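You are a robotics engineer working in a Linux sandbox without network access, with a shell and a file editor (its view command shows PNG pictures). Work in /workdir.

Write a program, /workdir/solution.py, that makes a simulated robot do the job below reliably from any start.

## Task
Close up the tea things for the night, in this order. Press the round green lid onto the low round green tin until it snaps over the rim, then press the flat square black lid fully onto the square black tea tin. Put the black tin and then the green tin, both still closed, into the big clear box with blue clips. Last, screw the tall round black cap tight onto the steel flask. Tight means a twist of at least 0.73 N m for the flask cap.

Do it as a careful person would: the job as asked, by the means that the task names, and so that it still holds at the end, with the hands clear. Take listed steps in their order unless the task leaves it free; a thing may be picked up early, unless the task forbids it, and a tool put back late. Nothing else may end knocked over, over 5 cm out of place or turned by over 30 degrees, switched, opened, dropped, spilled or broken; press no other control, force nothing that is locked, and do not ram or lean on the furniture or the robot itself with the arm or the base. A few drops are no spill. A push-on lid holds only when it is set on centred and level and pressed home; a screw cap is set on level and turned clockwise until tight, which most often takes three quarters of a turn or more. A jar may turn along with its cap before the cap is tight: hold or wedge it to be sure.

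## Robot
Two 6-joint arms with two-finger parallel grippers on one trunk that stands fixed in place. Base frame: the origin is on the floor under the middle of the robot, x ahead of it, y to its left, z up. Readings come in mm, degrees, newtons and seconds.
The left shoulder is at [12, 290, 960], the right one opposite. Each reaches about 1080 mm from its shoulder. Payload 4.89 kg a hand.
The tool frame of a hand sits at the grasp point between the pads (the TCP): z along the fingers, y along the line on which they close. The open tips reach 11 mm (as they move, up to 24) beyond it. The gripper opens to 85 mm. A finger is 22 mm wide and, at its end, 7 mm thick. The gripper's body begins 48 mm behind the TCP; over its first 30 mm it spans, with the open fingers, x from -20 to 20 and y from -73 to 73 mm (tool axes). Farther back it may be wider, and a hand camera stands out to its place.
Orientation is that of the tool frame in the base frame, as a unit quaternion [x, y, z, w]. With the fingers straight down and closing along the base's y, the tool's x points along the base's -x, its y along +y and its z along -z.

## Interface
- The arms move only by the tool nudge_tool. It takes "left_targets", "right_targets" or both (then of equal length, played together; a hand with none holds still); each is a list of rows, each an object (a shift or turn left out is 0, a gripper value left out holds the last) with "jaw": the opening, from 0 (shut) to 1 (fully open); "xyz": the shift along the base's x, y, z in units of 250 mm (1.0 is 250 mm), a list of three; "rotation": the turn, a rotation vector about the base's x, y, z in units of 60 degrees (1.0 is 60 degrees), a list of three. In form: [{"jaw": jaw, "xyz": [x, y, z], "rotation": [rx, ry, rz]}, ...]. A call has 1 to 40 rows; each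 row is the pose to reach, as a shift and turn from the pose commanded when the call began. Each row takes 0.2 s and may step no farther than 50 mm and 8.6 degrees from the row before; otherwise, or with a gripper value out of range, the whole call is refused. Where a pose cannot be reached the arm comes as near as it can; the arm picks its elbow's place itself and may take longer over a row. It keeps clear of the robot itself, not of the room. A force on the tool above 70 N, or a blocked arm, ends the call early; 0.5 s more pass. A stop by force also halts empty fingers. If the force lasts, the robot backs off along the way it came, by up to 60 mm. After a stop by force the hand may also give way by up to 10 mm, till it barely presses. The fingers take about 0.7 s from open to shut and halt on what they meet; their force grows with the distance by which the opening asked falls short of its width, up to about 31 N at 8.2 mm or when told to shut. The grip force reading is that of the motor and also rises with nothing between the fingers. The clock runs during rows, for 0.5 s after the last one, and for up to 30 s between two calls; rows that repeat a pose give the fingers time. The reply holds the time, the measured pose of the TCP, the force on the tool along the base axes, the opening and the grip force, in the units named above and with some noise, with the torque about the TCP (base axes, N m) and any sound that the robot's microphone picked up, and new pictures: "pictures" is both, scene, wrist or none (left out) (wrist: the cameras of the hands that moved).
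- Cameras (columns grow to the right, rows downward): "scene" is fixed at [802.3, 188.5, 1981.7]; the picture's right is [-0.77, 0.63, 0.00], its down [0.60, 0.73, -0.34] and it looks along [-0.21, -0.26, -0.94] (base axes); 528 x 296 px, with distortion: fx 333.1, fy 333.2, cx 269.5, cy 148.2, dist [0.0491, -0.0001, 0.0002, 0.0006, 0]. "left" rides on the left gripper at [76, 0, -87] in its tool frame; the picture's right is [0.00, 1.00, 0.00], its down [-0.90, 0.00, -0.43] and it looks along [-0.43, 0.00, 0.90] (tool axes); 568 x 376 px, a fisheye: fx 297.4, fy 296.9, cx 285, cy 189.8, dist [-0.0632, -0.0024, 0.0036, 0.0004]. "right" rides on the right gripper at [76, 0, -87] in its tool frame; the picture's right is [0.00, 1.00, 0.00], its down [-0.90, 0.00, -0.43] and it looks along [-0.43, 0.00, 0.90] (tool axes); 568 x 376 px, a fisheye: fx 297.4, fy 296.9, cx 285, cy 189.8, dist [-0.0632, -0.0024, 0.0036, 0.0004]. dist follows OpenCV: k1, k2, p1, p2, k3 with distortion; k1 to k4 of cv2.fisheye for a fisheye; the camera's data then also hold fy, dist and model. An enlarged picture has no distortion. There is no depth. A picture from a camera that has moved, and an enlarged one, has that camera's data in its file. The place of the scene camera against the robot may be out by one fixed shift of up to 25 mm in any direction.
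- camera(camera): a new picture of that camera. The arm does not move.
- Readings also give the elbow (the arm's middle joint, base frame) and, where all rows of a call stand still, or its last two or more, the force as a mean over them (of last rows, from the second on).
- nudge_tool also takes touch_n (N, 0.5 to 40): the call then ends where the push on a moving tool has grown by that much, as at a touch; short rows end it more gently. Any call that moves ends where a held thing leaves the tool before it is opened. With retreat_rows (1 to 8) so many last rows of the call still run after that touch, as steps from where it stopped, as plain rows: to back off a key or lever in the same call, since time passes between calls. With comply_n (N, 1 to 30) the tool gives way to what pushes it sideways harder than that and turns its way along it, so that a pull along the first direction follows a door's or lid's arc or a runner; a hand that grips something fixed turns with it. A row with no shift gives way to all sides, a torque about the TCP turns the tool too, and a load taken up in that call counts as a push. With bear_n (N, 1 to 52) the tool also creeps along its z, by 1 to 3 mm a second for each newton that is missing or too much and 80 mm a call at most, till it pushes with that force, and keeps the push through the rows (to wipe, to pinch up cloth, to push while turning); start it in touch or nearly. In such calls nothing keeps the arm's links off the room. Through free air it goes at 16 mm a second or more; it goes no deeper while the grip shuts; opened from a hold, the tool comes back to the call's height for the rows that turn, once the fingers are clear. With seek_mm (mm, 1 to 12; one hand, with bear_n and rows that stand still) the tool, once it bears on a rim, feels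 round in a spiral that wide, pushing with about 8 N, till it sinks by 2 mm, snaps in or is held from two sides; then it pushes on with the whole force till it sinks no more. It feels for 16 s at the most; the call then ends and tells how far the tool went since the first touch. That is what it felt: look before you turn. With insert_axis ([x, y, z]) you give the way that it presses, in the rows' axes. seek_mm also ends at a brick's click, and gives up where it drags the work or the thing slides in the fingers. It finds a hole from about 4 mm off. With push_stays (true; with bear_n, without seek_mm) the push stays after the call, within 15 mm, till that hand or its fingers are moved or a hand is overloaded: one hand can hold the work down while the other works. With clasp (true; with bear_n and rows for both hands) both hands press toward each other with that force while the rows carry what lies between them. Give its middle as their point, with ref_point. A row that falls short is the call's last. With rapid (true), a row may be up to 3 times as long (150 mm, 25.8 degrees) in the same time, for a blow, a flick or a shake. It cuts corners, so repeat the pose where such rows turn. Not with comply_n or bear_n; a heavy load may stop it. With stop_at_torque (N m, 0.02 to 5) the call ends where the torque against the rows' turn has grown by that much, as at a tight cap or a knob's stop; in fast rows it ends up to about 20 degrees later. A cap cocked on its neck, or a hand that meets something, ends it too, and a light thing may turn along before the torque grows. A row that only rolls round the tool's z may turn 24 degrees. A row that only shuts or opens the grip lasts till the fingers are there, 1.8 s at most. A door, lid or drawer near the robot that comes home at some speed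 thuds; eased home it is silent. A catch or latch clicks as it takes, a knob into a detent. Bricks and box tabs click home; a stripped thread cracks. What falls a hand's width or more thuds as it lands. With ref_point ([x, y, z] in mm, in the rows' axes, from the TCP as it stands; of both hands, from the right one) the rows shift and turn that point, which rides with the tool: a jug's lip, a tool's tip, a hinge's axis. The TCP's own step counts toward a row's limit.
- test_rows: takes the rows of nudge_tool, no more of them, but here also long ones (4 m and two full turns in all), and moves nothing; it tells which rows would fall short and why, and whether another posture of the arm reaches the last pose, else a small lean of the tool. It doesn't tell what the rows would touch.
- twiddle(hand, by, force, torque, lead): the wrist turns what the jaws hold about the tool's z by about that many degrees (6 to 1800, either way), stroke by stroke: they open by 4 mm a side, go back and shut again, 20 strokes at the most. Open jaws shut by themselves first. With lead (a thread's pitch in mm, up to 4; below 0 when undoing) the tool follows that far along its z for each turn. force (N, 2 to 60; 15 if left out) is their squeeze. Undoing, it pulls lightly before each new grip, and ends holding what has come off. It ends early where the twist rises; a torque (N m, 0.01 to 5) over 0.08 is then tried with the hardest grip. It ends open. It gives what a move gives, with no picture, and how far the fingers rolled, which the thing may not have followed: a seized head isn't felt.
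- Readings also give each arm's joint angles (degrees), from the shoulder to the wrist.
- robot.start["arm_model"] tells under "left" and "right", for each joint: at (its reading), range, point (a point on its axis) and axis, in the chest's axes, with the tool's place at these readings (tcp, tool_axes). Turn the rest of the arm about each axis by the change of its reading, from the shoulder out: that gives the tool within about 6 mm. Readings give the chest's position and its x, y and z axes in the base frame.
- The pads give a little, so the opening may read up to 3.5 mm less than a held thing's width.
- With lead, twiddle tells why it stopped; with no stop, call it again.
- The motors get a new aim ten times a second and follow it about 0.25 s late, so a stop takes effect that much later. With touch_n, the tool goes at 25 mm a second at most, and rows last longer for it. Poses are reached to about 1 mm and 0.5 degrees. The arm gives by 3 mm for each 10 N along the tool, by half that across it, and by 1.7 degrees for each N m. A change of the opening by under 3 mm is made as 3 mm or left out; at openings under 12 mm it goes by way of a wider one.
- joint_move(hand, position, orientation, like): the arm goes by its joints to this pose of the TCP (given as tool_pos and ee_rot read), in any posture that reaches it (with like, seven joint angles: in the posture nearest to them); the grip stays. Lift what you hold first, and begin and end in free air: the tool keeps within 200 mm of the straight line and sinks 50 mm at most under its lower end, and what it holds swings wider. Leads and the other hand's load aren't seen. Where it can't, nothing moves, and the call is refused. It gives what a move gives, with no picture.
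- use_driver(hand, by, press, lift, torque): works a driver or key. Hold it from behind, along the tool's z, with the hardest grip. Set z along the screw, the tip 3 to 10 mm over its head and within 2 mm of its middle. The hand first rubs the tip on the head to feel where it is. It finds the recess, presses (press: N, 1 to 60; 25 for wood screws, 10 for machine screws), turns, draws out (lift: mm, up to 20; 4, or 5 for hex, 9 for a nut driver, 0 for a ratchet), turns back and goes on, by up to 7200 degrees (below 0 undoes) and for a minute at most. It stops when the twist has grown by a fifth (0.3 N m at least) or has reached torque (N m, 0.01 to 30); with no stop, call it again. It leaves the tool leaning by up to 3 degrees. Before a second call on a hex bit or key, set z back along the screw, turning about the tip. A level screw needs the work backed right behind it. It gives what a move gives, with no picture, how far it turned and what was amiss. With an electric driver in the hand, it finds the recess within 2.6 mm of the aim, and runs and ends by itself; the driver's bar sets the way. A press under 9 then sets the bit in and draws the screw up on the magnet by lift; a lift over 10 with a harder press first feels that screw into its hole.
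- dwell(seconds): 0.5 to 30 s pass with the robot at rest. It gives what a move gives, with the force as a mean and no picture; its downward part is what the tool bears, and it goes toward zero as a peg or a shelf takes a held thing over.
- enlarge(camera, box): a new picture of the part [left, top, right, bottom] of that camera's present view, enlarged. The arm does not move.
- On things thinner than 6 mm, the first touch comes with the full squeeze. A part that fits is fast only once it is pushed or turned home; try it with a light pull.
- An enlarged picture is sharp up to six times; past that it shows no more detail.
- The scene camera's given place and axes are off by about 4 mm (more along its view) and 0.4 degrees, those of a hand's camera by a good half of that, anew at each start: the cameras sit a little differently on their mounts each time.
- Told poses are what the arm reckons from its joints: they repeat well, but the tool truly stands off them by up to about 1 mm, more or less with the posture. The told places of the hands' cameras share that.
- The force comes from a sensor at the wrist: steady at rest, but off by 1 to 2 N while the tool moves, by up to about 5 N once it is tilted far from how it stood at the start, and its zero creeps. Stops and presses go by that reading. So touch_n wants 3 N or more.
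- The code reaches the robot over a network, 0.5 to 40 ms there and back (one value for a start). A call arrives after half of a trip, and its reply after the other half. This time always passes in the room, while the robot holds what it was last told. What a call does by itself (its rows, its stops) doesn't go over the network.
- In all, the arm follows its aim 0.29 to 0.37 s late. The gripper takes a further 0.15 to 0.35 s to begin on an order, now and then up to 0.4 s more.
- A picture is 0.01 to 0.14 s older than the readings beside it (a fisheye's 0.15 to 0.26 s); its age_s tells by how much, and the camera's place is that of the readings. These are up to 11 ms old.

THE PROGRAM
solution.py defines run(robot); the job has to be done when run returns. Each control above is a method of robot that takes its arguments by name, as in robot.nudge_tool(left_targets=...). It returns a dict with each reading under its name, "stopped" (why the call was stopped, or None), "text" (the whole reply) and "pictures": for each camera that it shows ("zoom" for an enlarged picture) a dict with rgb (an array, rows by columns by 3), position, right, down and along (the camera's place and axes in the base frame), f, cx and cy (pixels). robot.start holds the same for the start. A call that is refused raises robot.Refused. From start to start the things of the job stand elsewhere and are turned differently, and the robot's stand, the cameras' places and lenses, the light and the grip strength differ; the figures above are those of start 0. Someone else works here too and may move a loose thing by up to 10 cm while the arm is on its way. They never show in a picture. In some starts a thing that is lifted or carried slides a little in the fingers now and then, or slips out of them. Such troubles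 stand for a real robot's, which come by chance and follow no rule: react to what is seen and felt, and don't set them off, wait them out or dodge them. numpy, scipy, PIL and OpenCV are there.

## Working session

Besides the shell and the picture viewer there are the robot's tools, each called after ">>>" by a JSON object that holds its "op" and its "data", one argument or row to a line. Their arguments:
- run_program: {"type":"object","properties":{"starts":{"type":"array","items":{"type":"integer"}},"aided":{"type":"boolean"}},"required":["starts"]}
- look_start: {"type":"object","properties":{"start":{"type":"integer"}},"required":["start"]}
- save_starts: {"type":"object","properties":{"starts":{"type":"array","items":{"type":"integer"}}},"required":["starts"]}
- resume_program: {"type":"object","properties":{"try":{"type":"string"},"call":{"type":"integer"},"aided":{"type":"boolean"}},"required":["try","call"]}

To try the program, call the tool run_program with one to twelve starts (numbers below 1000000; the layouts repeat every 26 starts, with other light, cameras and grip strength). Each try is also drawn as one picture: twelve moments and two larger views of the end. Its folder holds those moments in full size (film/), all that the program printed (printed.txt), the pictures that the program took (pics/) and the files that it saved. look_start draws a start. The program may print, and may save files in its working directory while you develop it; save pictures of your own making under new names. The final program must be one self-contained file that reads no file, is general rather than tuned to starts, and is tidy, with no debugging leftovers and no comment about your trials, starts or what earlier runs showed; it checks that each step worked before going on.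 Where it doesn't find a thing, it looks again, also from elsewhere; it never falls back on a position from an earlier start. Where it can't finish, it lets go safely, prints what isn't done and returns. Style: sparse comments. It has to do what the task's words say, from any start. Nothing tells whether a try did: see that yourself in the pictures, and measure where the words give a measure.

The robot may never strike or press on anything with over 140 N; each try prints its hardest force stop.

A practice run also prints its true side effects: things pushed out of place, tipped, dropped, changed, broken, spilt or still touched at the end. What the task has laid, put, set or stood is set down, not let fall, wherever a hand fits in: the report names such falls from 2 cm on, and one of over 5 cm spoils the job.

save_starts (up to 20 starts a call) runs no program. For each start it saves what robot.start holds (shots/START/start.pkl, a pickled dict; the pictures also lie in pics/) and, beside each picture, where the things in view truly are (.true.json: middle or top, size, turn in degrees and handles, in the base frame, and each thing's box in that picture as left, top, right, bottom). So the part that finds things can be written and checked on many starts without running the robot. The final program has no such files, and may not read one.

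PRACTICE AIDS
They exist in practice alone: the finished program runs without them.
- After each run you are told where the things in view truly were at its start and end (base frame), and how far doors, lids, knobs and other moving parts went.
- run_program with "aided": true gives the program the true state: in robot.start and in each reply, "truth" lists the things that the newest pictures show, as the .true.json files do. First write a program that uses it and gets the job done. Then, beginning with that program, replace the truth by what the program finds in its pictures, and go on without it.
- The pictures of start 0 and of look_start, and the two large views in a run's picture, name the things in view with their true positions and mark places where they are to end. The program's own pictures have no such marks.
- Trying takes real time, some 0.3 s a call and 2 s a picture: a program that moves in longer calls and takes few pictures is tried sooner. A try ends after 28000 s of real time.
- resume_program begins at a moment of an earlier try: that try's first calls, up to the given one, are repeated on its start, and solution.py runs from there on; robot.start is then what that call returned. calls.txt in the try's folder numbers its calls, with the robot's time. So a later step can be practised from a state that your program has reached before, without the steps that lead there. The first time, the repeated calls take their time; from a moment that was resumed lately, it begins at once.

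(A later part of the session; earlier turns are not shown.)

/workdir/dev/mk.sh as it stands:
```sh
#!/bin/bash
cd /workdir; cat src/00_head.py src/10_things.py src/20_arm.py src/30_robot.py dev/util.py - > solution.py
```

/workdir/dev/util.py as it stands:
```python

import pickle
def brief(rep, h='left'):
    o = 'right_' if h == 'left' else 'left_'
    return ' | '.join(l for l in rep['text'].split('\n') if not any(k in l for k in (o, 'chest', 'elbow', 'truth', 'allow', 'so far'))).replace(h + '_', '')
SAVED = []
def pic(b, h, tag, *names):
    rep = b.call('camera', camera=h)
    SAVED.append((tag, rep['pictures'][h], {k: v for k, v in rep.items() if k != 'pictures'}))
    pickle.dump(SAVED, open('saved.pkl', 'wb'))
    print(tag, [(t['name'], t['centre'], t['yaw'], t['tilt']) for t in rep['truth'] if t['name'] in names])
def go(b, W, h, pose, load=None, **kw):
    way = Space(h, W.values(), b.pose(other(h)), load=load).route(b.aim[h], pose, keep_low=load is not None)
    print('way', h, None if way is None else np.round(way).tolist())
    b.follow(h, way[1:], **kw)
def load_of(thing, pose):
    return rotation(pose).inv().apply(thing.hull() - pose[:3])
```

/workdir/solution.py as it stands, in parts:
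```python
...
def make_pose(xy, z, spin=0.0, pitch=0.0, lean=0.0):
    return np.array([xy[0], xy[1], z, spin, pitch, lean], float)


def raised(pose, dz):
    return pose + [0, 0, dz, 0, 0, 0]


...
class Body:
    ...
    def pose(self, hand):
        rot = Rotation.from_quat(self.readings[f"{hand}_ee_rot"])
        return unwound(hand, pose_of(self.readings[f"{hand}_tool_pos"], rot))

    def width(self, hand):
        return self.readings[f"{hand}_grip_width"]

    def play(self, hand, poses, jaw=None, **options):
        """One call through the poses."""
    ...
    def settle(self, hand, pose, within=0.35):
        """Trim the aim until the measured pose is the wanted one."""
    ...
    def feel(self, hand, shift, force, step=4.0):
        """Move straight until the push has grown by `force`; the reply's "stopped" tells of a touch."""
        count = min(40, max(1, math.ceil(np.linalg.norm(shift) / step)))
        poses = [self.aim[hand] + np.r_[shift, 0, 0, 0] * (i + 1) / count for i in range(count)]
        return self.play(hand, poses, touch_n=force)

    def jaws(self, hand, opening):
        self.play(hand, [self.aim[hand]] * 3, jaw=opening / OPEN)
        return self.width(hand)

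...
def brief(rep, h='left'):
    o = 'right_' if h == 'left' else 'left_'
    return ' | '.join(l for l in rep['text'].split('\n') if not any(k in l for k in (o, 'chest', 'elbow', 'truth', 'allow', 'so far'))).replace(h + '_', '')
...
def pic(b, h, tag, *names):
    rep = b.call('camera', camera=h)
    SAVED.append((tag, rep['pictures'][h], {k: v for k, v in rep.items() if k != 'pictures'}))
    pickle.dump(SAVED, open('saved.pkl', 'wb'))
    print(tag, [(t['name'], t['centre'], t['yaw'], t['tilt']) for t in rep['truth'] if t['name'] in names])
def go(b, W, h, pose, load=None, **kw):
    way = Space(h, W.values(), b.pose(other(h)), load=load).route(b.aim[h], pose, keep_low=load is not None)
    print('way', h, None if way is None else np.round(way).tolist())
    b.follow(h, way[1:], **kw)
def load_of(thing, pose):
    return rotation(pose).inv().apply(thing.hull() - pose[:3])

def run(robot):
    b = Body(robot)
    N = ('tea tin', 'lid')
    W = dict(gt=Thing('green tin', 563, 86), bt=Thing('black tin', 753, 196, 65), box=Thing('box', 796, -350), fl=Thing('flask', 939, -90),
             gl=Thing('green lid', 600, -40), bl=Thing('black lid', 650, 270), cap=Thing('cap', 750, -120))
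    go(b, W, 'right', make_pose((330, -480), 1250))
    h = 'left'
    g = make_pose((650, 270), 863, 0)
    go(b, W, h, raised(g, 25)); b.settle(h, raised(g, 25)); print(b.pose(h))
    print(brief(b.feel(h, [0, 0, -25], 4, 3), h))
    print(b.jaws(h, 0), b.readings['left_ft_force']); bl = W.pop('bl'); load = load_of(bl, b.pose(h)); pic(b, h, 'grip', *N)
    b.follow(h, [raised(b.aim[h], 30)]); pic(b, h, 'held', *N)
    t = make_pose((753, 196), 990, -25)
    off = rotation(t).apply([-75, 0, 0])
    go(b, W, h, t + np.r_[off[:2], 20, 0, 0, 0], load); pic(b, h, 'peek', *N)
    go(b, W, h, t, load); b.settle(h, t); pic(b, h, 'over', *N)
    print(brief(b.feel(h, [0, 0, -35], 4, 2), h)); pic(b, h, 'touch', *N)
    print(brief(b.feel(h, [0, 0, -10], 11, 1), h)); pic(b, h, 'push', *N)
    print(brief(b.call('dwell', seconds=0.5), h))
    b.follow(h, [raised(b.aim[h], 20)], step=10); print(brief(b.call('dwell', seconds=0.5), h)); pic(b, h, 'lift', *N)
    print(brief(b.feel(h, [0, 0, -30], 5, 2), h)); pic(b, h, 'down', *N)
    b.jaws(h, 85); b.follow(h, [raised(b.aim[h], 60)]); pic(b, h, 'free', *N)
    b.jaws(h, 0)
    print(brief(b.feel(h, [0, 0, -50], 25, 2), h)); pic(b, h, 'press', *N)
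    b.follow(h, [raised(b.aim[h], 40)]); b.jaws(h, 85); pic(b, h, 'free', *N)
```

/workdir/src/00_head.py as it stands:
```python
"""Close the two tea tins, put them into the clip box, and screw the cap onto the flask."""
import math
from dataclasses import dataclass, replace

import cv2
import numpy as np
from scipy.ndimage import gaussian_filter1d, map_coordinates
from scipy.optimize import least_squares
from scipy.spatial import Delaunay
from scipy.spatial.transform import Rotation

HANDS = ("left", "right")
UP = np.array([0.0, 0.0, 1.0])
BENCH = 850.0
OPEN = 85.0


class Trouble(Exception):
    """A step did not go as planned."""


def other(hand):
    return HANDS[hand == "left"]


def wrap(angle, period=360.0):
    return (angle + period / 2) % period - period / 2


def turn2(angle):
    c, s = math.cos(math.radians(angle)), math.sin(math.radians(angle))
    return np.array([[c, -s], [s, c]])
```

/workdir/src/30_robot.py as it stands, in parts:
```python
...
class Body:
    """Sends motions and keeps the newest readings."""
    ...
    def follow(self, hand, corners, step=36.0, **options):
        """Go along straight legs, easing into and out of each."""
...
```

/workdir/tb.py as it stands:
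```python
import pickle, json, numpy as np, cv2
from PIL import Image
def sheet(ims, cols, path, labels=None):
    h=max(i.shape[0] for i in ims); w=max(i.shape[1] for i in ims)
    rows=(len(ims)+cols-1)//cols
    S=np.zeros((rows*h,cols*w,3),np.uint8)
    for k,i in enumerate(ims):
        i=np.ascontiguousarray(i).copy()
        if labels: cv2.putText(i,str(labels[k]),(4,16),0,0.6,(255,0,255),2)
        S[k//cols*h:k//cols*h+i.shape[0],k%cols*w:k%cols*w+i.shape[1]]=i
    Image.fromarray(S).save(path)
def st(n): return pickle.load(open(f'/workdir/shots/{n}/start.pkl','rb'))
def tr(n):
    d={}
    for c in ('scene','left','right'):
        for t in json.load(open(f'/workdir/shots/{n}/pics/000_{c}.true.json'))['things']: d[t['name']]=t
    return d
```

View /workdir/pics/a.png

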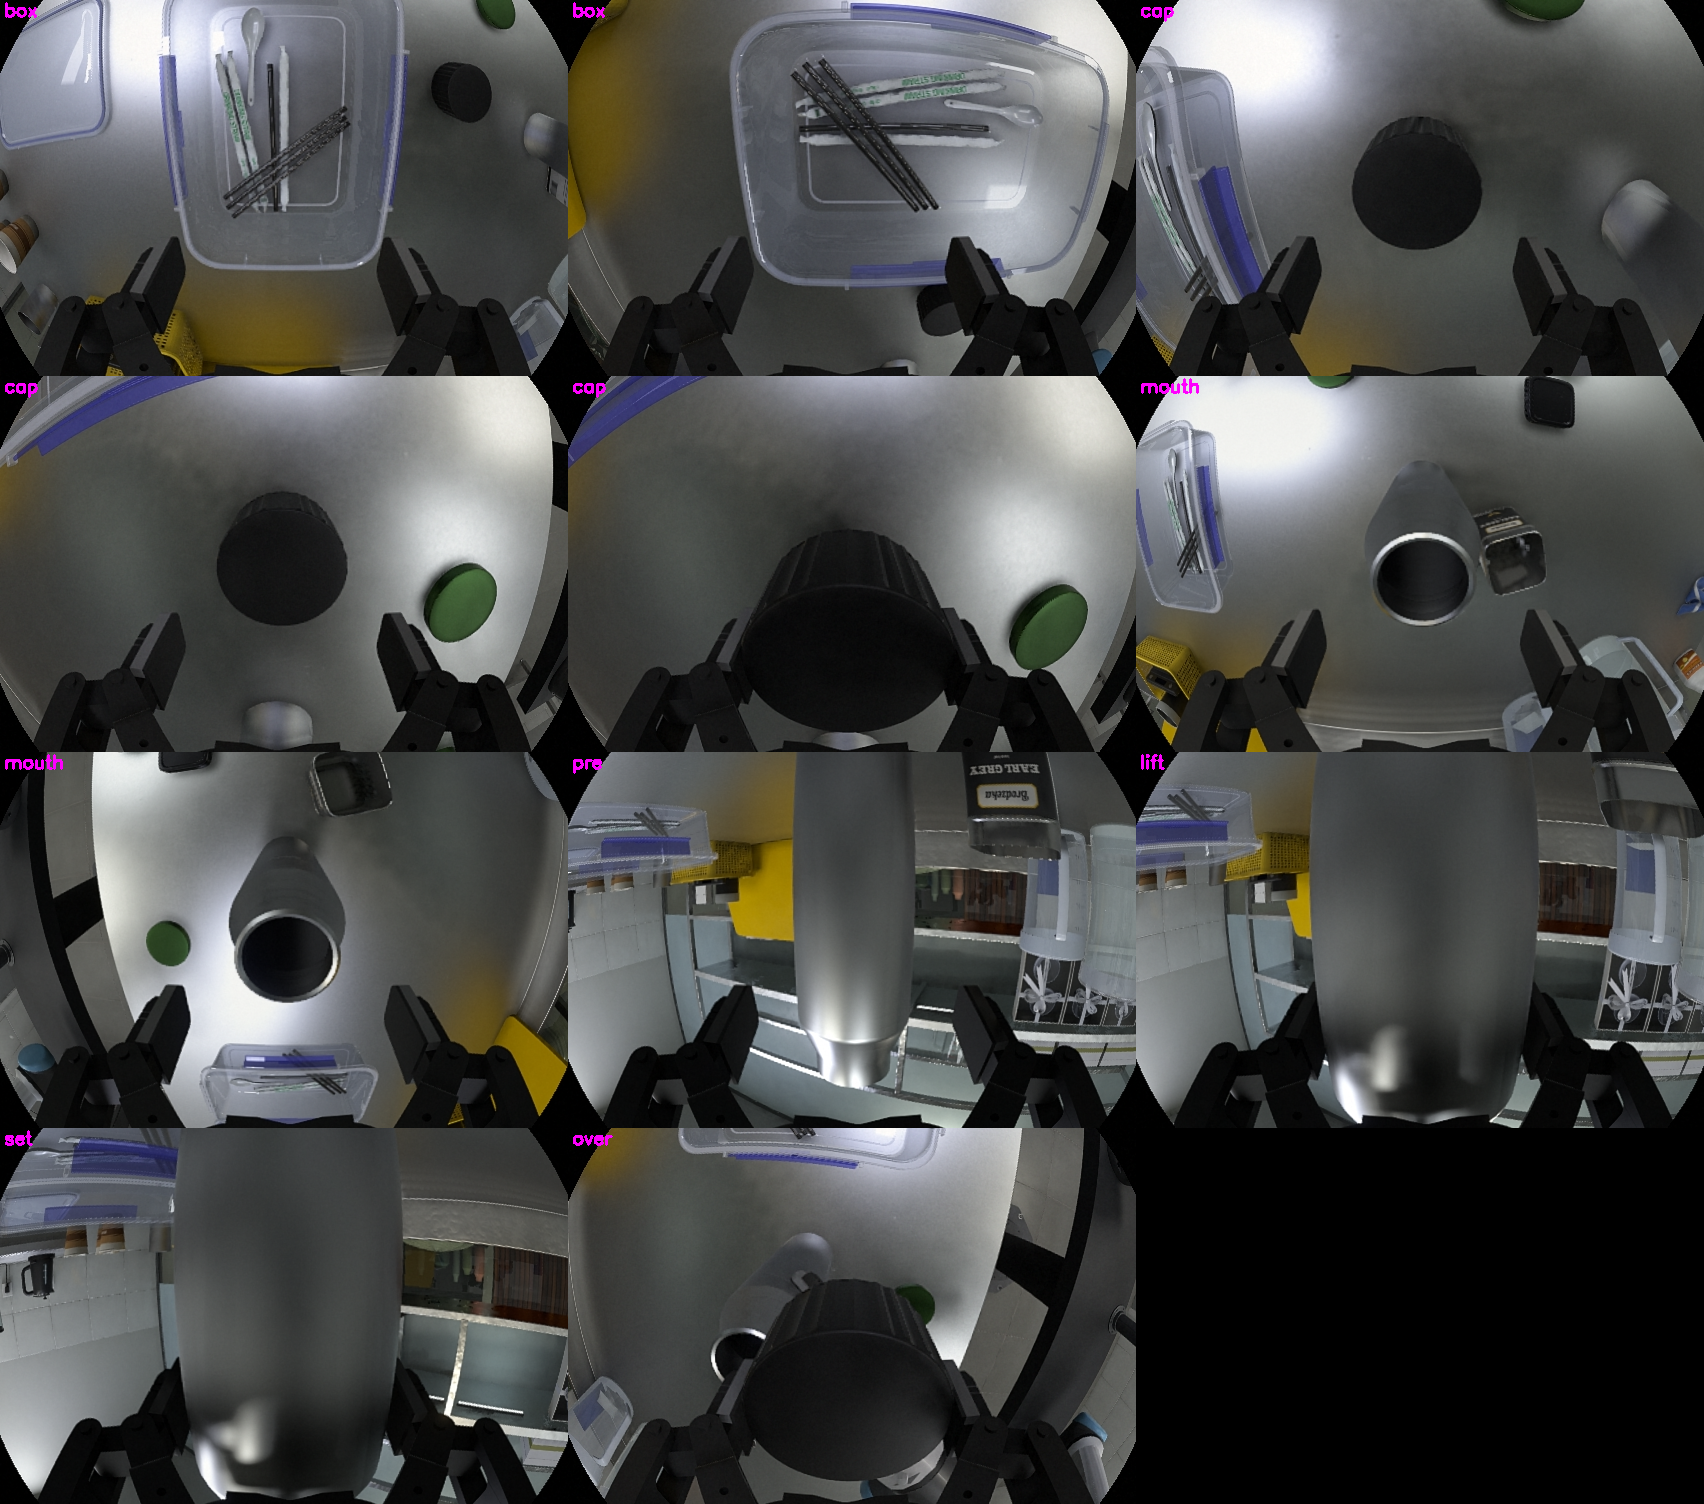

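```bash
cd /workdir; python3 - <<'E'
s=open('solution.py').read()
a=s.index("    g = make_pose((650, 270), 863, 0)"); e=s.index("    t = make_pose((753, 196), 990, -25)")
s=s[:a]+'''    xy = (650, 270)
    for k in range(4):
        g = make_pose(xy, 863, 0)
        go(b, W, h, raised(g, 25)); b.settle(h, raised(g, 25))
        print(brief(b.feel(h, [0, 0, -25], 4, 3), h))
        print(b.jaws(h, 0), b.readings['left_ft_force']); bl = W.pop('bl'); load = load_of(bl, b.pose(h)); pic(b, h, 'grip', *N)
        r = b.play(h, [raised(b.aim[h], z) for z in (2, 5, 10, 16, 22, 27, 30, 30)]); print(brief(r, h)); pic(b, h, 'held', *N)
        if not r['stopped'] and b.width(h) > 70: break
        W['bl'] = bl; b.jaws(h, 85); pic(b, h, 'lost', *N)
        xy = [t['centre'][:2] for t in b.readings['truth'] if t['name'] == 'lid'][0]
'''+s[e:]
open('solution.py','w').write(s)
E
```

```text
(no output)
```

>>> {"op": "run_program", "data": {
  "starts": [0],
  "aided": true
}}

```text
start 0: the program ran to its end; ended at 50 s after 34 calls; force stops 0; side effects: none; picture: runs/011_start0/film.png
truly, at the start (base frame, mm): matcha tin middle [563.0, 86.0, 872.0], turned -176.0 degrees; tea tin middle [753.0, 196.0, 906.0], turned 65.0 degrees; clip box middle [796.0, -350.0, 900.0], turned -90.0 degrees; steel flask middle [939.0, -90.0, 990.0], turned 61.0 degrees
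truly, at the end (base frame, mm): matcha tin middle [563.0, 86.0, 872.0], turned -176.0 degrees; tea tin middle [753.0, 197.0, 906.0], turned 65.0 degrees; clip box middle [796.0, -350.0, 900.0], turned -90.0 degrees; steel flask middle [939.0, -90.0, 990.0], turned 61.0 degrees; lid middle [753.0, 197.0, 957.0], turned -115.0 degrees; matcha tin lid middle [600.0, -40.0, 856.0], turned -90.0 degrees; flask cap middle [750.0, -120.0, 873.0], turned -90.0 degrees; middle bench drawer middle [611.0, -35.0, 724.0], slid to 0.0 (shut 0.0, open 340.0); left box clip middle [800.0, -236.0, 922.0], turned to 196.7 degrees (shut 0.0, open 198.0)
truly, parts that move: middle bench drawer slides from 0 (shut) to 340 (open) mm: 0 at the start, 0 to 0 on the way, 0 at the end; left bench drawer slides from 0 (shut) to 340 (open) mm: 0 at the start, 0 to 0 on the way, 0 at the end; left box clip turns from 0 (shut) to 198 (open) degrees: 196.7 at the start, 196.7 to 196.7 on the way, 196.7 at the end
 pose now lies on the row's line, as far along as the tool got
touch [('tea tin', [753.0, 196.0, 906.0], 65.0, 0), ('lid', [753.0, 196.0, 958.0], -115.0, 0)]
t: 28.6 | tool_pos: [753.1, 195.8, 961.4] | ee_rot: [0.215, 0.977, 0.0, 0.001] | ft_force: [-0.7, -0.1, -1.1] | moment: [-0.08, -0.07, 0.0] | grip_width: 81.6 | finger_force: 30.7 | joint angles: [7.3, 34.2, 0.0, 71.8, 106.2, 90.0, -17.5] | heard: snap | stopped in row 8 (left hand): the force on the tool changed by as much as was asked; the commanded pose now lies on the row's line, as far along as the tool got
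push [('tea tin', [753.0, 196.0, 907.0], 65.0, 0), ('lid', [753.0, 196.0, 957.0], -115.0, 0)]
t: 29.7 | tool_pos: [753.2, 195.8, 961.5] | ee_rot: [0.215, 0.977, 0.001, 0.001] | ft_force: [-1.1, 0.1, -2.4] | mean force: [-0.91, -0.04, -2.08] | moment: [-0.05, -0.12, -0.01] | grip_width: 81.6 | finger_force: 30.3 | joint angles: [7.3, 34.2, 0.0, 71.8, 106.2, 90.0, -17.5]
t: 32.4 | tool_pos: [753.5, 196.0, 981.7] | ee_rot: [0.215, 0.977, 0.001, 0.002] | ft_force: [-0.5, -0.3, -3.1] | mean force: [-0.49, -0.14, -2.97] | moment: [0.02, -0.09, -0.01] | grip_width: 81.6 | finger_force: 30.2 | joint angles: [7.3, 33.5, 0.0, 70.0, 103.7, 90.1, -17.5]
lift [('tea tin', [754.0, 196.0, 927.0], 65.0, 0), ('lid', [753.0, 196.0, 977.0], -115.0, 0)]
t: 35.6 | tool_pos: [753.3, 196.2, 961.4] | ee_rot: [0.215, 0.977, 0.001, 0.001] | ft_force: [-0.7, 0.0, -2.4] | moment: [-0.05, -0.07, 0.0] | grip_width: 81.6 | finger_force: 30.7 | joint angles: [7.3, 34.2, 0.0, 71.9, 106.2, 90.0, -17.5] | stopped in row 13 (left hand): the force on the tool changed by as much as was asked; the commanded pose now lies on the row's line, as far along as the tool got
down [('tea tin', [753.0, 197.0, 907.0], 65.0, 0), ('lid', [753.0, 197.0, 957.0], -115.0, 0)]
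free [('tea tin', [753.0, 197.0, 906.0], 65.0, 0), ('lid', [753.0, 197.0, 957.0], -115.0, 0)]
t: 46.6 | tool_pos: [753.9, 196.1, 990.6] | ee_rot: [0.215, 0.977, 0.001, 0.002] | ft_force: [-1.4, -0.2, 2.9] | moment: [0.0, -0.05, 0.0] | grip_width: 0.0 | finger_force: 20.6 | joint angles: [7.3, 33.2, 0.0, 69.1, 102.5, 90.1, -17.5] | stopped in row 24 (left hand): the force on the tool changed by as much as was asked; the commanded pose now lies on the row's line, as far along as the tool got
press [('tea tin', [753.0, 197.0, 906.0], 65.0, 0), ('lid', [753.0, 197.0, 957.0], -115.0, 0)]
free [('tea tin', [753.0, 197.0, 906.0], 65.0, 0), ('lid', [753.0, 197.0, 957.0], -115.0, 0)]
```

```bash
cd /workdir; cut -c1-420 runs/011_start0/printed.txt | sed 's/joint angles: [^|]*//; s/ee_rot: [^|]*//'; rm pics/a.png; python3 -c "
from tb import *
K=pickle.load(open('runs/011_start0/saved.pkl','rb'))[-10:-1]
sheet([p['rgb'] for t,p,l in K],3,'pics/a.png',[t for t,p,l in K])
"
```

```text
way right [[349.0, -169.0, 1284.0, 0.0, -0.0, 0.0], [330.0, -480.0, 1250.0, -0.0, 0.0, 0.0]]
way left [[348.0, 172.0, 1340.0, 0.0, -0.0, -0.0], [650.0, 270.0, 888.0, -0.0, 0.0, 0.0]]
t: 13.9 | tool_pos: [650.4, 269.8, 862.9] | | ft_force: [-0.7, -0.1, 0.4] | moment: [0.01, -0.09, 0.0] | grip_width: 85.2 | finger_force: 0.0 | 
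81.6 [-0.5, -0.2, 0.4]
grip [('tea tin', [753.0, 196.0, 906.0], 65.0, 0), ('lid', [650.0, 270.0, 859.0], -90.0, 0)]
t: 17.9 | tool_pos: [650.5, 269.7, 893.6] | | ft_force: [-0.6, -0.3, -0.7] | moment: [0.02, -0.08, -0.02] | grip_width: 81.6 | finger_force: 30.5 | 
held [('tea tin', [753.0, 196.0, 906.0], 65.0, 0), ('lid', [650.0, 270.0, 889.0], -90.0, 0)]
way left [[650.0, 270.0, 893.0, 0.0, 0.0, 0.0], [650.0, 270.0, 983.0, 0.0, 0.0, 0.0], [821.0, 164.0, 1010.0, -25.0, 0.0, 0.0]]
peek [('tea tin', [753.0, 196.0, 906.0], 65.0, 0), ('lid', [821.0, 164.0, 1006.0], -115.0, 0)]
way left [[821.0, 164.0, 1010.0, -25.0, 0.0, 0.0], [753.0, 196.0, 990.0, -25.0, 0.0, 0.0]]
over [('tea tin', [753.0, 196.0, 906.0], 65.0, 0), ('lid', [753.0, 196.0, 986.0], -115.0, 0)]
t: 26.5 | tool_pos: [753.3, 195.9, 962.4] | | ft_force: [-0.5, 0.0, 0.6] | moment: [-0.03, -0.06, 0.0] | grip_width: 81.6 | finger_force: 30.7 | | stopped in row 16 (left hand): the force on the tool changed by as much as was asked; the commanded pose now lies on the row's line, as far along as the tool got
touch [('tea tin', [753.0, 196.0, 906.0], 65.0, 0), ('lid', [753.0, 196.0, 958.0], -115.0, 0)]
t: 28.6 | tool_pos: [753.1, 195.8, 961.4] | | ft_force: [-0.7, -0.1, -1.1] | moment: [-0.08, -0.07, 0.0] | grip_width: 81.6 | finger_force: 30.7 | | heard: snap | stopped in row 8 (left hand): the force on the tool changed by as much as was asked; the commanded pose now lies on the row's line, as far along as the tool got
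push [('tea tin', [753.0, 196.0, 907.0], 65.0, 0), ('lid', [753.0, 196.0, 957.0], -115.0, 0)]
t: 29.7 | tool_pos: [753.2, 195.8, 961.5] | | ft_force: [-1.1, 0.1, -2.4] | mean force: [-0.91, -0.04, -2.08] | moment: [-0.05, -0.12, -0.01] | grip_width: 81.6 | finger_force: 30.3 | 
t: 32.4 | tool_pos: [753.5, 196.0, 981.7] | | ft_force: [-0.5, -0.3, -3.1] | mean force: [-0.49, -0.14, -2.97] | moment: [0.02, -0.09, -0.01] | grip_width: 81.6 | finger_force: 30.2 | 
lift [('tea tin', [754.0, 196.0, 927.0], 65.0, 0), ('lid', [753.0, 196.0, 977.0], -115.0, 0)]
t: 35.6 | tool_pos: [753.3, 196.2, 961.4] | | ft_force: [-0.7, 0.0, -2.4] | moment: [-0.05, -0.07, 0.0] | grip_width: 81.6 | finger_force: 30.7 | | stopped in row 13 (left hand): the force on the tool changed by as much as was asked; the commanded pose now lies on the row's line, as far along as the tool got
down [('tea tin', [753.0, 197.0, 907.0], 65.0, 0), ('lid', [753.0, 197.0, 957.0], -115.0, 0)]
free [('tea tin', [753.0, 197.0, 906.0], 65.0, 0), ('lid', [753.0, 197.0, 957.0], -115.0, 0)]
t: 46.6 | tool_pos: [753.9, 196.1, 990.6] | | ft_force: [-1.4, -0.2, 2.9] | moment: [0.0, -0.05, 0.0] | grip_width: 0.0 | finger_force: 20.6 | | stopped in row 24 (left hand): the force on the tool changed by as much as was asked; the commanded pose now lies on the row's line, as far along as the tool got
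press [('tea tin', [753.0, 197.0, 906.0], 65.0, 0), ('lid', [753.0, 197.0, 957.0], -115.0, 0)]
free [('tea tin', [753.0, 197.0, 906.0], 65.0, 0), ('lid', [753.0, 197.0, 957.0], -115.0, 0)]
```

View /workdir/pics/a.png

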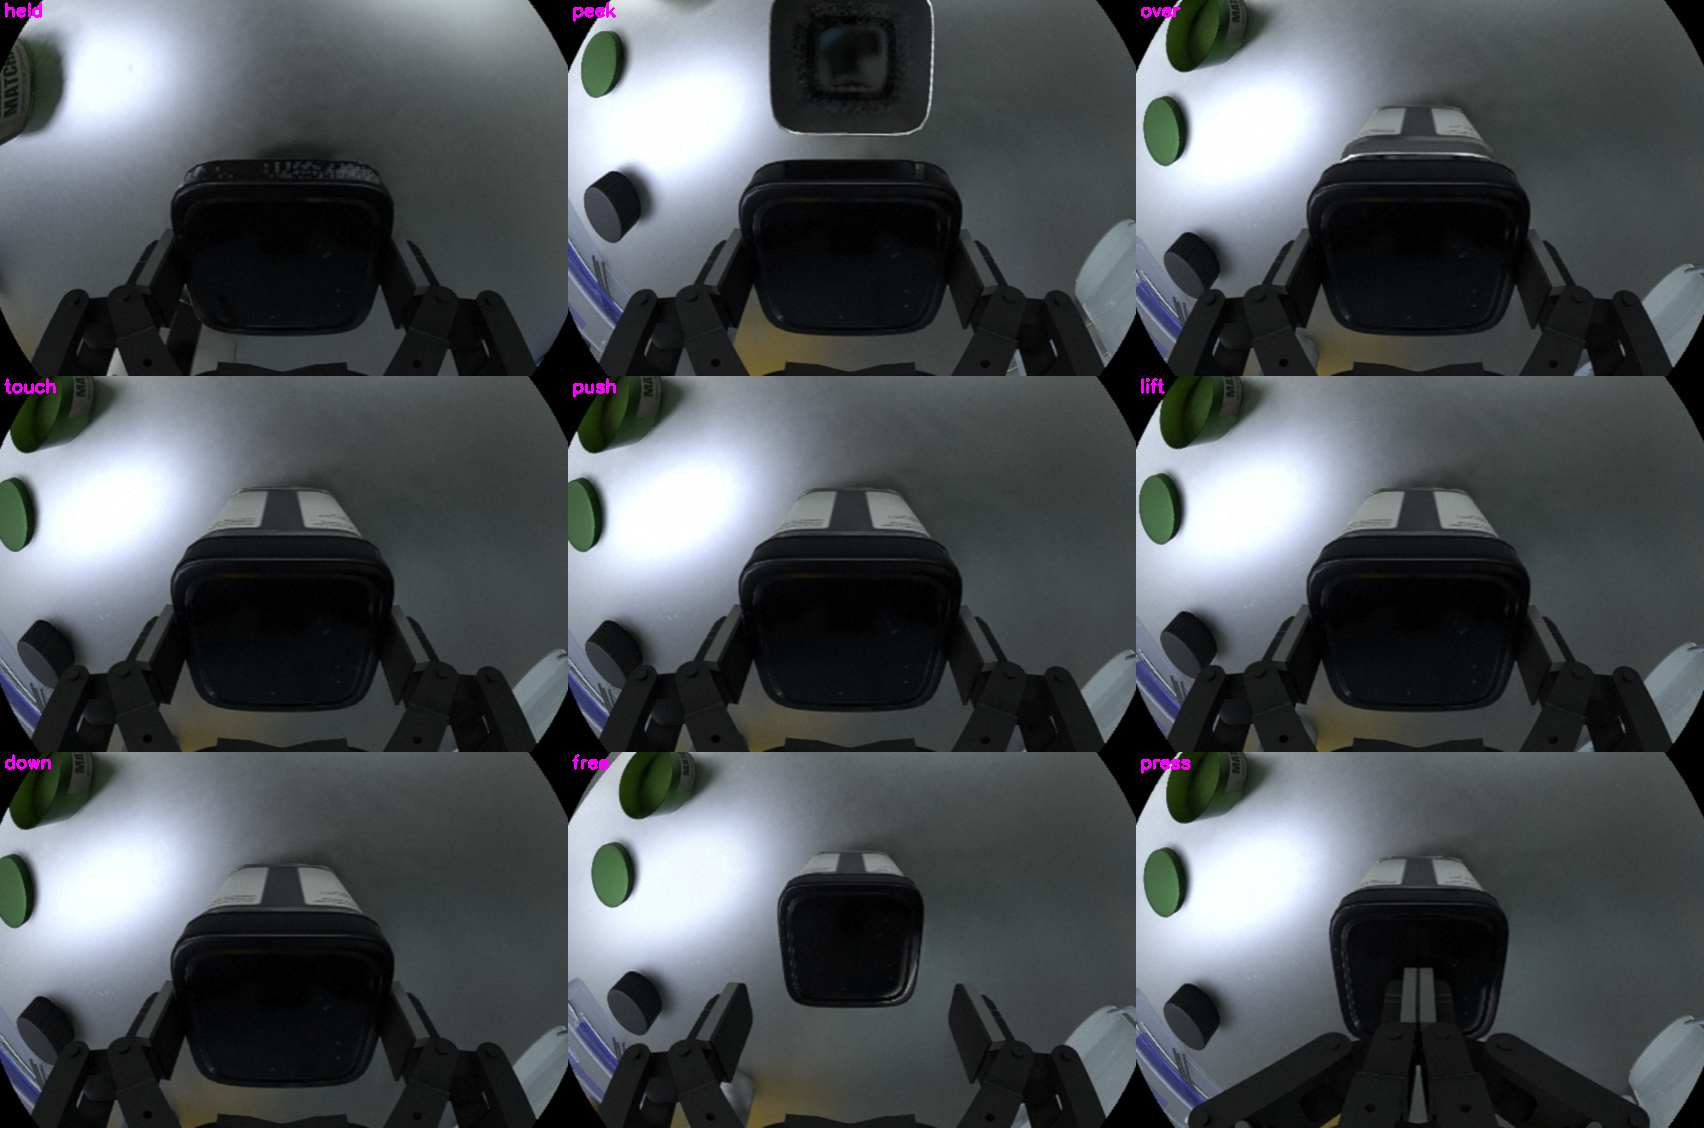

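```bash
cd /workdir; dev/mk.sh <<'E'
def run(robot):
    b = Body(robot)
    for c in ('left', 'right', 'scene'):
        SAVED.append(('start', robot.start['pictures'][c], {k: v for k, v in robot.start.items() if k != 'pictures'}))
    b.follow('left', [make_pose((300, 560), 1250)], step=48)
    for p in (make_pose((430, -200), 1300), make_pose((680, -170), 1300, 0, 15), make_pose((600, -60), 1380, 0, 35)):
        b.follow('right', [p], step=48); pic(b, 'right', 'right')
    b.follow('right', [make_pose((300, -560), 1250)], step=48)
    pic(b, 'scene', 'scene')
    for p in (make_pose((430, 260), 1300), make_pose((680, 250), 1300, 0, 15), make_pose((600, 160), 1380, 0, 35)):
        b.follow('left', [p], step=48); pic(b, 'left', 'left')
E
```

```text
(no output)
```

>>> {"op": "run_program", "data": {
  "starts": [26,27,28,29,30,31,32,33,34,35],
  "aided": true
}}

```text
start 26: the program ran to its end; ended at 19 s after 15 calls; force stops 0; side effects: none; picture: runs/012_start26/film.png
truly, at the start (base frame, mm): matcha tin middle [563.0, 86.0, 872.0], turned -176.0 degrees; tea tin middle [753.0, 196.0, 906.0], turned 65.0 degrees; clip box middle [796.0, -350.0, 900.0], turned -90.0 degrees; steel flask middle [939.0, -90.0, 990.0], turned 61.0 degrees; matcha tin lid middle [600.0, -40.0, 856.0], turned -90.0 degrees; lid middle [650.0, 270.0, 859.0], turned -90.0 degrees
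truly, at the end (base frame, mm): matcha tin middle [563.0, 86.0, 872.0], turned -176.0 degrees; tea tin middle [753.0, 196.0, 906.0], turned 65.0 degrees; clip box middle [796.0, -350.0, 900.0], turned -90.0 degrees; steel flask middle [939.0, -90.0, 990.0], turned 61.0 degrees
truly, parts that move: left box clip turns from 0 (shut) to 198 (open) degrees: 196.7 at the start, 196.7 to 196.7 on the way, 196.7 at the end
right []
right []
right []
scene []
left []
left []
left []

start 27: the program ran to its end; ended at 19 s after 15 calls; force stops 0; side effects: none; picture: runs/012_start27/film.png
truly, at the start (base frame, mm): matcha tin middle [516.0, 189.0, 872.0], turned -163.0 degrees; tea tin middle [773.0, 457.0, 906.0], turned -29.0 degrees; clip box middle [696.0, -300.0, 900.0], turned -90.0 degrees; steel flask middle [837.0, 8.0, 990.0], turned 176.0 degrees; lid middle [550.0, 320.0, 859.0], turned -90.0 degrees; matcha tin lid middle [500.0, 10.0, 856.0], turned -90.0 degrees
truly, at the end (base frame, mm): matcha tin middle [516.0, 189.0, 872.0], turned -163.0 degrees; tea tin middle [773.0, 457.0, 906.0], turned -29.0 degrees; clip box middle [696.0, -300.0, 900.0], turned -90.0 degrees; steel flask middle [837.0, 8.0, 990.0], turned 176.0 degrees
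truly, parts that move: left box clip turns from 0 (shut) to 198 (open) degrees: 196.7 at the start, 196.7 to 196.7 on the way, 196.7 at the end; right box clip turns from 0 (shut) to 198 (open) degrees: 196.7 at the start, 196.7 to 196.7 on the way, 196.7 at the end
right []
right []
right []
scene []
left []
left []
left []

start 28: the program ran to its end; ended at 19 s after 15 calls; force stops 0; side effects: none; picture: runs/012_start28/film.png
truly, at the start (base frame, mm): matcha tin middle [588.0, 125.0, 872.0], turned 170.0 degrees; tea tin middle [734.0, 266.0, 906.0], turned 30.0 degrees; clip box middle [746.0, -300.0, 900.0], turned -90.0 degrees; steel flask middle [992.0, 124.0, 990.0], turned 136.0 degrees
truly, at the end (base frame, mm): matcha tin middle [588.0, 125.0, 872.0], turned 170.0 degrees; tea tin middle [734.0, 266.0, 906.0], turned 30.0 degrees; clip box middle [746.0, -300.0, 900.0], turned -90.0 degrees; steel flask middle [992.0, 124.0, 990.0], turned 136.0 degrees
truly, parts that move: left box clip turns from 0 (shut) to 198 (open) degrees: 196.7 at the start, 196.7 to 196.7 on the way, 196.7 at the end
right []
right []
right []
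scene []
left []
left []
left []

start 29: the program ran to its end; ended at 18 s after 15 calls; force stops 0; side effects: none; picture: runs/012_start29/film.png
truly, at the start (base frame, mm): matcha tin middle [497.0, 200.0, 872.0], turned -100.0 degrees; tea tin middle [731.0, 336.0, 906.0], turned -26.0 degrees; clip box middle [746.0, -300.0, 900.0], turned -90.0 degrees; steel flask middle [994.0, 52.0, 990.0], turned -5.0 degrees; lid middle [600.0, 320.0, 859.0], turned -90.0 degrees
truly, at the end (base frame, mm): matcha tin middle [497.0, 200.0, 872.0], turned -100.0 degrees; tea tin middle [731.0, 336.0, 906.0], turned -26.0 degrees; clip box middle [746.0, -300.0, 900.0], turned -90.0 degrees; steel flask middle [994.0, 52.0, 990.0], turned -5.0 degrees
truly, parts that move: left box clip turns from 0 (shut) to 198 (open) degrees: 196.7 at the start, 196.7 to 196.7 on the way, 196.7 at the end
right []
right []
right []
scene []
left []
left []
left []

start 30: the program ran to its end; ended at 19 s after 15 calls; force stops 0; side effects: none; picture: runs/012_start30/film.png
truly, at the start (base frame, mm): matcha tin middle [568.0, 69.0, 872.0], turned 169.0 degrees; tea tin middle [785.0, 203.0, 906.0], turned 172.0 degrees; clip box middle [596.0, -300.0, 900.0], turned -90.0 degrees; steel flask middle [916.0, -68.0, 990.0], turned 98.0 degrees; left box clip middle [600.0, -186.0, 922.0], turned to 196.7 degrees (shut 0.0, open 198.0); flask cap middle [550.0, -70.0, 873.0], turned -90.0 degrees; lid middle [450.0, 320.0, 859.0], turned -90.0 degrees; matcha tin lid middle [400.0, 10.0, 856.0], turned -90.0 degrees; china spoon middle [528.0, -336.0, 859.0], turned 178.0 degrees; right box clip middle [600.0, -413.0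, 922.0], turned to 196.7 degrees (shut 0.0, open 198.0); paper-wrapped straw middle [622.0, -299.0, 857.0], turned 0.0 degrees; black straw middle [647.0, -302.0, 864.0], turned -52.0 degrees; black straw middle [633.0, -313.0, 857.0], turned 2.0 degrees
truly, at the end (base frame, mm): matcha tin middle [568.0, 69.0, 872.0], turned 169.0 degrees; tea tin middle [785.0, 203.0, 906.0], turned 172.0 degrees; clip box middle [596.0, -300.0, 900.0], turned -90.0 degrees; steel flask middle [916.0, -68.0, 990.0], turned 98.0 degrees
truly, parts that move: left box clip turns from 0 (shut) to 198 (open) degrees: 196.7 at the start, 196.7 to 196.7 on the way, 196.7 at the end; right box clip turns from 0 (shut) to 198 (open) degrees: 196.7 at the start, 196.7 to 196.7 on the way, 196.7 at the end
right []
right []
right []
scene []
left []
left []
left []

start 31: the program ran to its end; ended at 19 s after 15 calls; force stops 0; side effects: none; picture: runs/012_start31/film.png
truly, at the start (base frame, mm): matcha tin middle [608.0, 137.0, 872.0], turned -92.0 degrees; tea tin middle [603.0, -2.0, 906.0], turned 57.0 degrees; clip box middle [646.0, -350.0, 900.0], turned -90.0 degrees; steel flask middle [982.0, -71.0, 990.0], turned 55.0 degrees; left box clip middle [650.0, -236.0, 922.0], turned to 196.7 degrees (shut 0.0, open 198.0); flask cap middle [600.0, -120.0, 873.0], turned -90.0 degrees; matcha tin lid middle [450.0, -40.0, 856.0], turned -90.0 degrees
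truly, at the end (base frame, mm): matcha tin middle [608.0, 137.0, 872.0], turned -92.0 degrees; tea tin middle [603.0, -2.0, 906.0], turned 57.0 degrees; clip box middle [646.0, -350.0, 900.0], turned -90.0 degrees; steel flask middle [982.0, -71.0, 990.0], turned 55.0 degrees
truly, parts that move: left box clip turns from 0 (shut) to 198 (open) degrees: 196.7 at the start, 196.7 to 196.7 on the way, 196.7 at the end
right []
right []
right []
scene []
left []
left []
left []

start 32: the program ran to its end; ended at 19 s after 15 calls; force stops 0; side effects: none; picture: runs/012_start32/film.png
truly, at the start (base frame, mm): matcha tin middle [504.0, 119.0, 872.0], turned -180.0 degrees; tea tin middle [770.0, 270.0, 906.0], turned 170.0 degrees; clip box middle [796.0, -300.0, 900.0], turned -90.0 degrees; steel flask middle [898.0, 214.0, 990.0], turned 10.0 degrees
truly, at the end (base frame, mm): matcha tin middle [504.0, 119.0, 872.0], turned -180.0 degrees; tea tin middle [770.0, 270.0, 906.0], turned 170.0 degrees; clip box middle [796.0, -300.0, 900.0], turned -90.0 degrees; steel flask middle [898.0, 214.0, 990.0], turned 10.0 degrees
truly, parts that move: left box clip turns from 0 (shut) to 198 (open) degrees: 196.7 at the start, 196.7 to 196.7 on the way, 196.7 at the end
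right []
right []
right []
scene []
left []
left []
left []

start 33: the program ran to its end; ended at 19 s after 15 calls; force stops 0; side effects: none; picture: runs/012_start33/film.png
truly, at the start (base frame, mm): matcha tin middle [644.0, 205.0, 872.0], turned -116.0 degrees; tea tin middle [777.0, 102.0, 906.0], turned -28.0 degrees; clip box middle [846.0, -250.0, 900.0], turned -90.0 degrees; steel flask middle [917.0, 88.0, 990.0], turned 60.0 degrees; lid middle [700.0, 370.0, 859.0], turned -90.0 degrees
truly, at the end (base frame, mm): matcha tin middle [644.0, 205.0, 872.0], turned -116.0 degrees; tea tin middle [777.0, 102.0, 906.0], turned -28.0 degrees; clip box middle [846.0, -250.0, 900.0], turned -90.0 degrees; steel flask middle [917.0, 88.0, 990.0], turned 60.0 degrees
truly, parts that move: left box clip turns from 0 (shut) to 198 (open) degrees: 196.7 at the start, 196.7 to 196.7 on the way, 196.7 at the end
right []
right []
right []
scene []
left []
left []
left []

start 34: the program ran to its end; ended at 19 s after 15 calls; force stops 0; side effects: none; picture: runs/012_start34/film.png
truly, at the start (base frame, mm): matcha tin middle [837.0, 194.0, 872.0], turned 107.0 degrees; tea tin middle [944.0, 92.0, 906.0], turned -71.0 degrees; clip box middle [796.0, -350.0, 900.0], turned -90.0 degrees; steel flask middle [928.0, -121.0, 990.0], turned -121.0 degrees; lid middle [650.0, 270.0, 859.0], turned -90.0 degrees
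truly, at the end (base frame, mm): matcha tin middle [837.0, 194.0, 872.0], turned 107.0 degrees; tea tin middle [944.0, 92.0, 906.0], turned -71.0 degrees; clip box middle [796.0, -350.0, 900.0], turned -90.0 degrees; steel flask middle [928.0, -121.0, 990.0], turned -121.0 degrees
truly, parts that move: left box clip turns from 0 (shut) to 198 (open) degrees: 196.7 at the start, 196.7 to 196.7 on the way, 196.7 at the end
right []
right []
right []
scene []
left []
left []
left []

start 35: the program ran to its end; ended at 19 s after 15 calls; force stops 0; side effects: none; picture: runs/012_start35/film.png
truly, at the start (base frame, mm): matcha tin middle [590.0, 214.0, 872.0], turned 123.0 degrees; tea tin middle [857.0, 186.0, 906.0], turned -143.0 degrees; clip box middle [596.0, -300.0, 900.0], turned -90.0 degrees; steel flask middle [885.0, 27.0, 990.0], turned -24.0 degrees; lid middle [450.0, 320.0, 859.0], turned -90.0 degrees; matcha tin lid middle [400.0, 10.0, 856.0], turned -90.0 degrees; left box clip middle [600.0, -186.0, 922.0], turned to 196.7 degrees (shut 0.0, open 198.0)
truly, at the end (base frame, mm): matcha tin middle [590.0, 214.0, 872.0], turned 123.0 degrees; tea tin middle [857.0, 186.0, 906.0], turned -143.0 degrees; clip box middle [596.0, -300.0, 900.0], turned -90.0 degrees; steel flask middle [885.0, 27.0, 990.0], turned -24.0 degrees
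truly, parts that move: left box clip turns from 0 (shut) to 198 (open) degrees: 196.7 at the start, 196.7 to 196.7 on the way, 196.7 at the end
right []
right []
right []
scene []
left []
left []
left []
```

```bash
cd /workdir; python3 -c "
from tb import *
K=pickle.load(open('runs/012_start34/saved.pkl','rb'))[3:9]+pickle.load(open('runs/012_start35/saved.pkl','rb'))[3:]
K=[k for k in K]
K=K[:12]
sheet([p['rgb'] for t,p,l in K],3,'pics/a.png',[t for t,p,l in K])
for n in (26,27,28,29,30):
    K=pickle.load(open(f'runs/012_start{n}/saved.pkl','rb'))
    print(n,[ (K[i][1]['f'],K[i][1]['cx'],K[i][1]['cy'],K[i][1]['dist'].tolist(),K[i][1]['rgb'].shape) for i in (0,1,2)])
"
```

```text
26 [(297.4, 285.0, 189.8, [-0.0632, -0.0024, 0.0036, 0.0004], (376, 568, 3)), (297.4, 285.0, 189.8, [-0.0632, -0.0024, 0.0036, 0.0004], (376, 568, 3)), (323.7, 269.5, 148.2, [0.0491, -0.0001, 0.0002, 0.0006, 0.0], (296, 528, 3))]
27 [(297.4, 285.0, 189.8, [-0.0632, -0.0024, 0.0036, 0.0004], (376, 568, 3)), (297.4, 285.0, 189.8, [-0.0632, -0.0024, 0.0036, 0.0004], (376, 568, 3)), (249.5, 269.5, 148.2, [0.0491, -0.0001, 0.0002, 0.0006, 0.0], (296, 528, 3))]
28 [(297.4, 285.0, 189.8, [-0.0632, -0.0024, 0.0036, 0.0004], (376, 568, 3)), (297.4, 285.0, 189.8, [-0.0632, -0.0024, 0.0036, 0.0004], (376, 568, 3)), (295.5, 269.5, 148.2, [0.0491, -0.0001, 0.0002, 0.0006, 0.0], (296, 528, 3))]
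29 [(297.4, 285.0, 189.8, [-0.0632, -0.0024, 0.0036, 0.0004], (376, 568, 3)), (297.4, 285.0, 189.8, [-0.0632, -0.0024, 0.0036, 0.0004], (376, 568, 3)), (316.1, 269.5, 148.2, [0.0491, -0.0001, 0.0002, 0.0006, 0.0], (296, 528, 3))]
30 [(297.4, 285.0, 189.8, [-0.0632, -0.0024, 0.0036, 0.0004], (376, 568, 3)), (297.4, 285.0, 189.8, [-0.0632, -0.0024, 0.0036, 0.0004], (376, 568, 3)), (311.2, 269.5, 148.2, [0.0491, -0.0001, 0.0002, 0.0006, 0.0], (296, 528, 3))]
```

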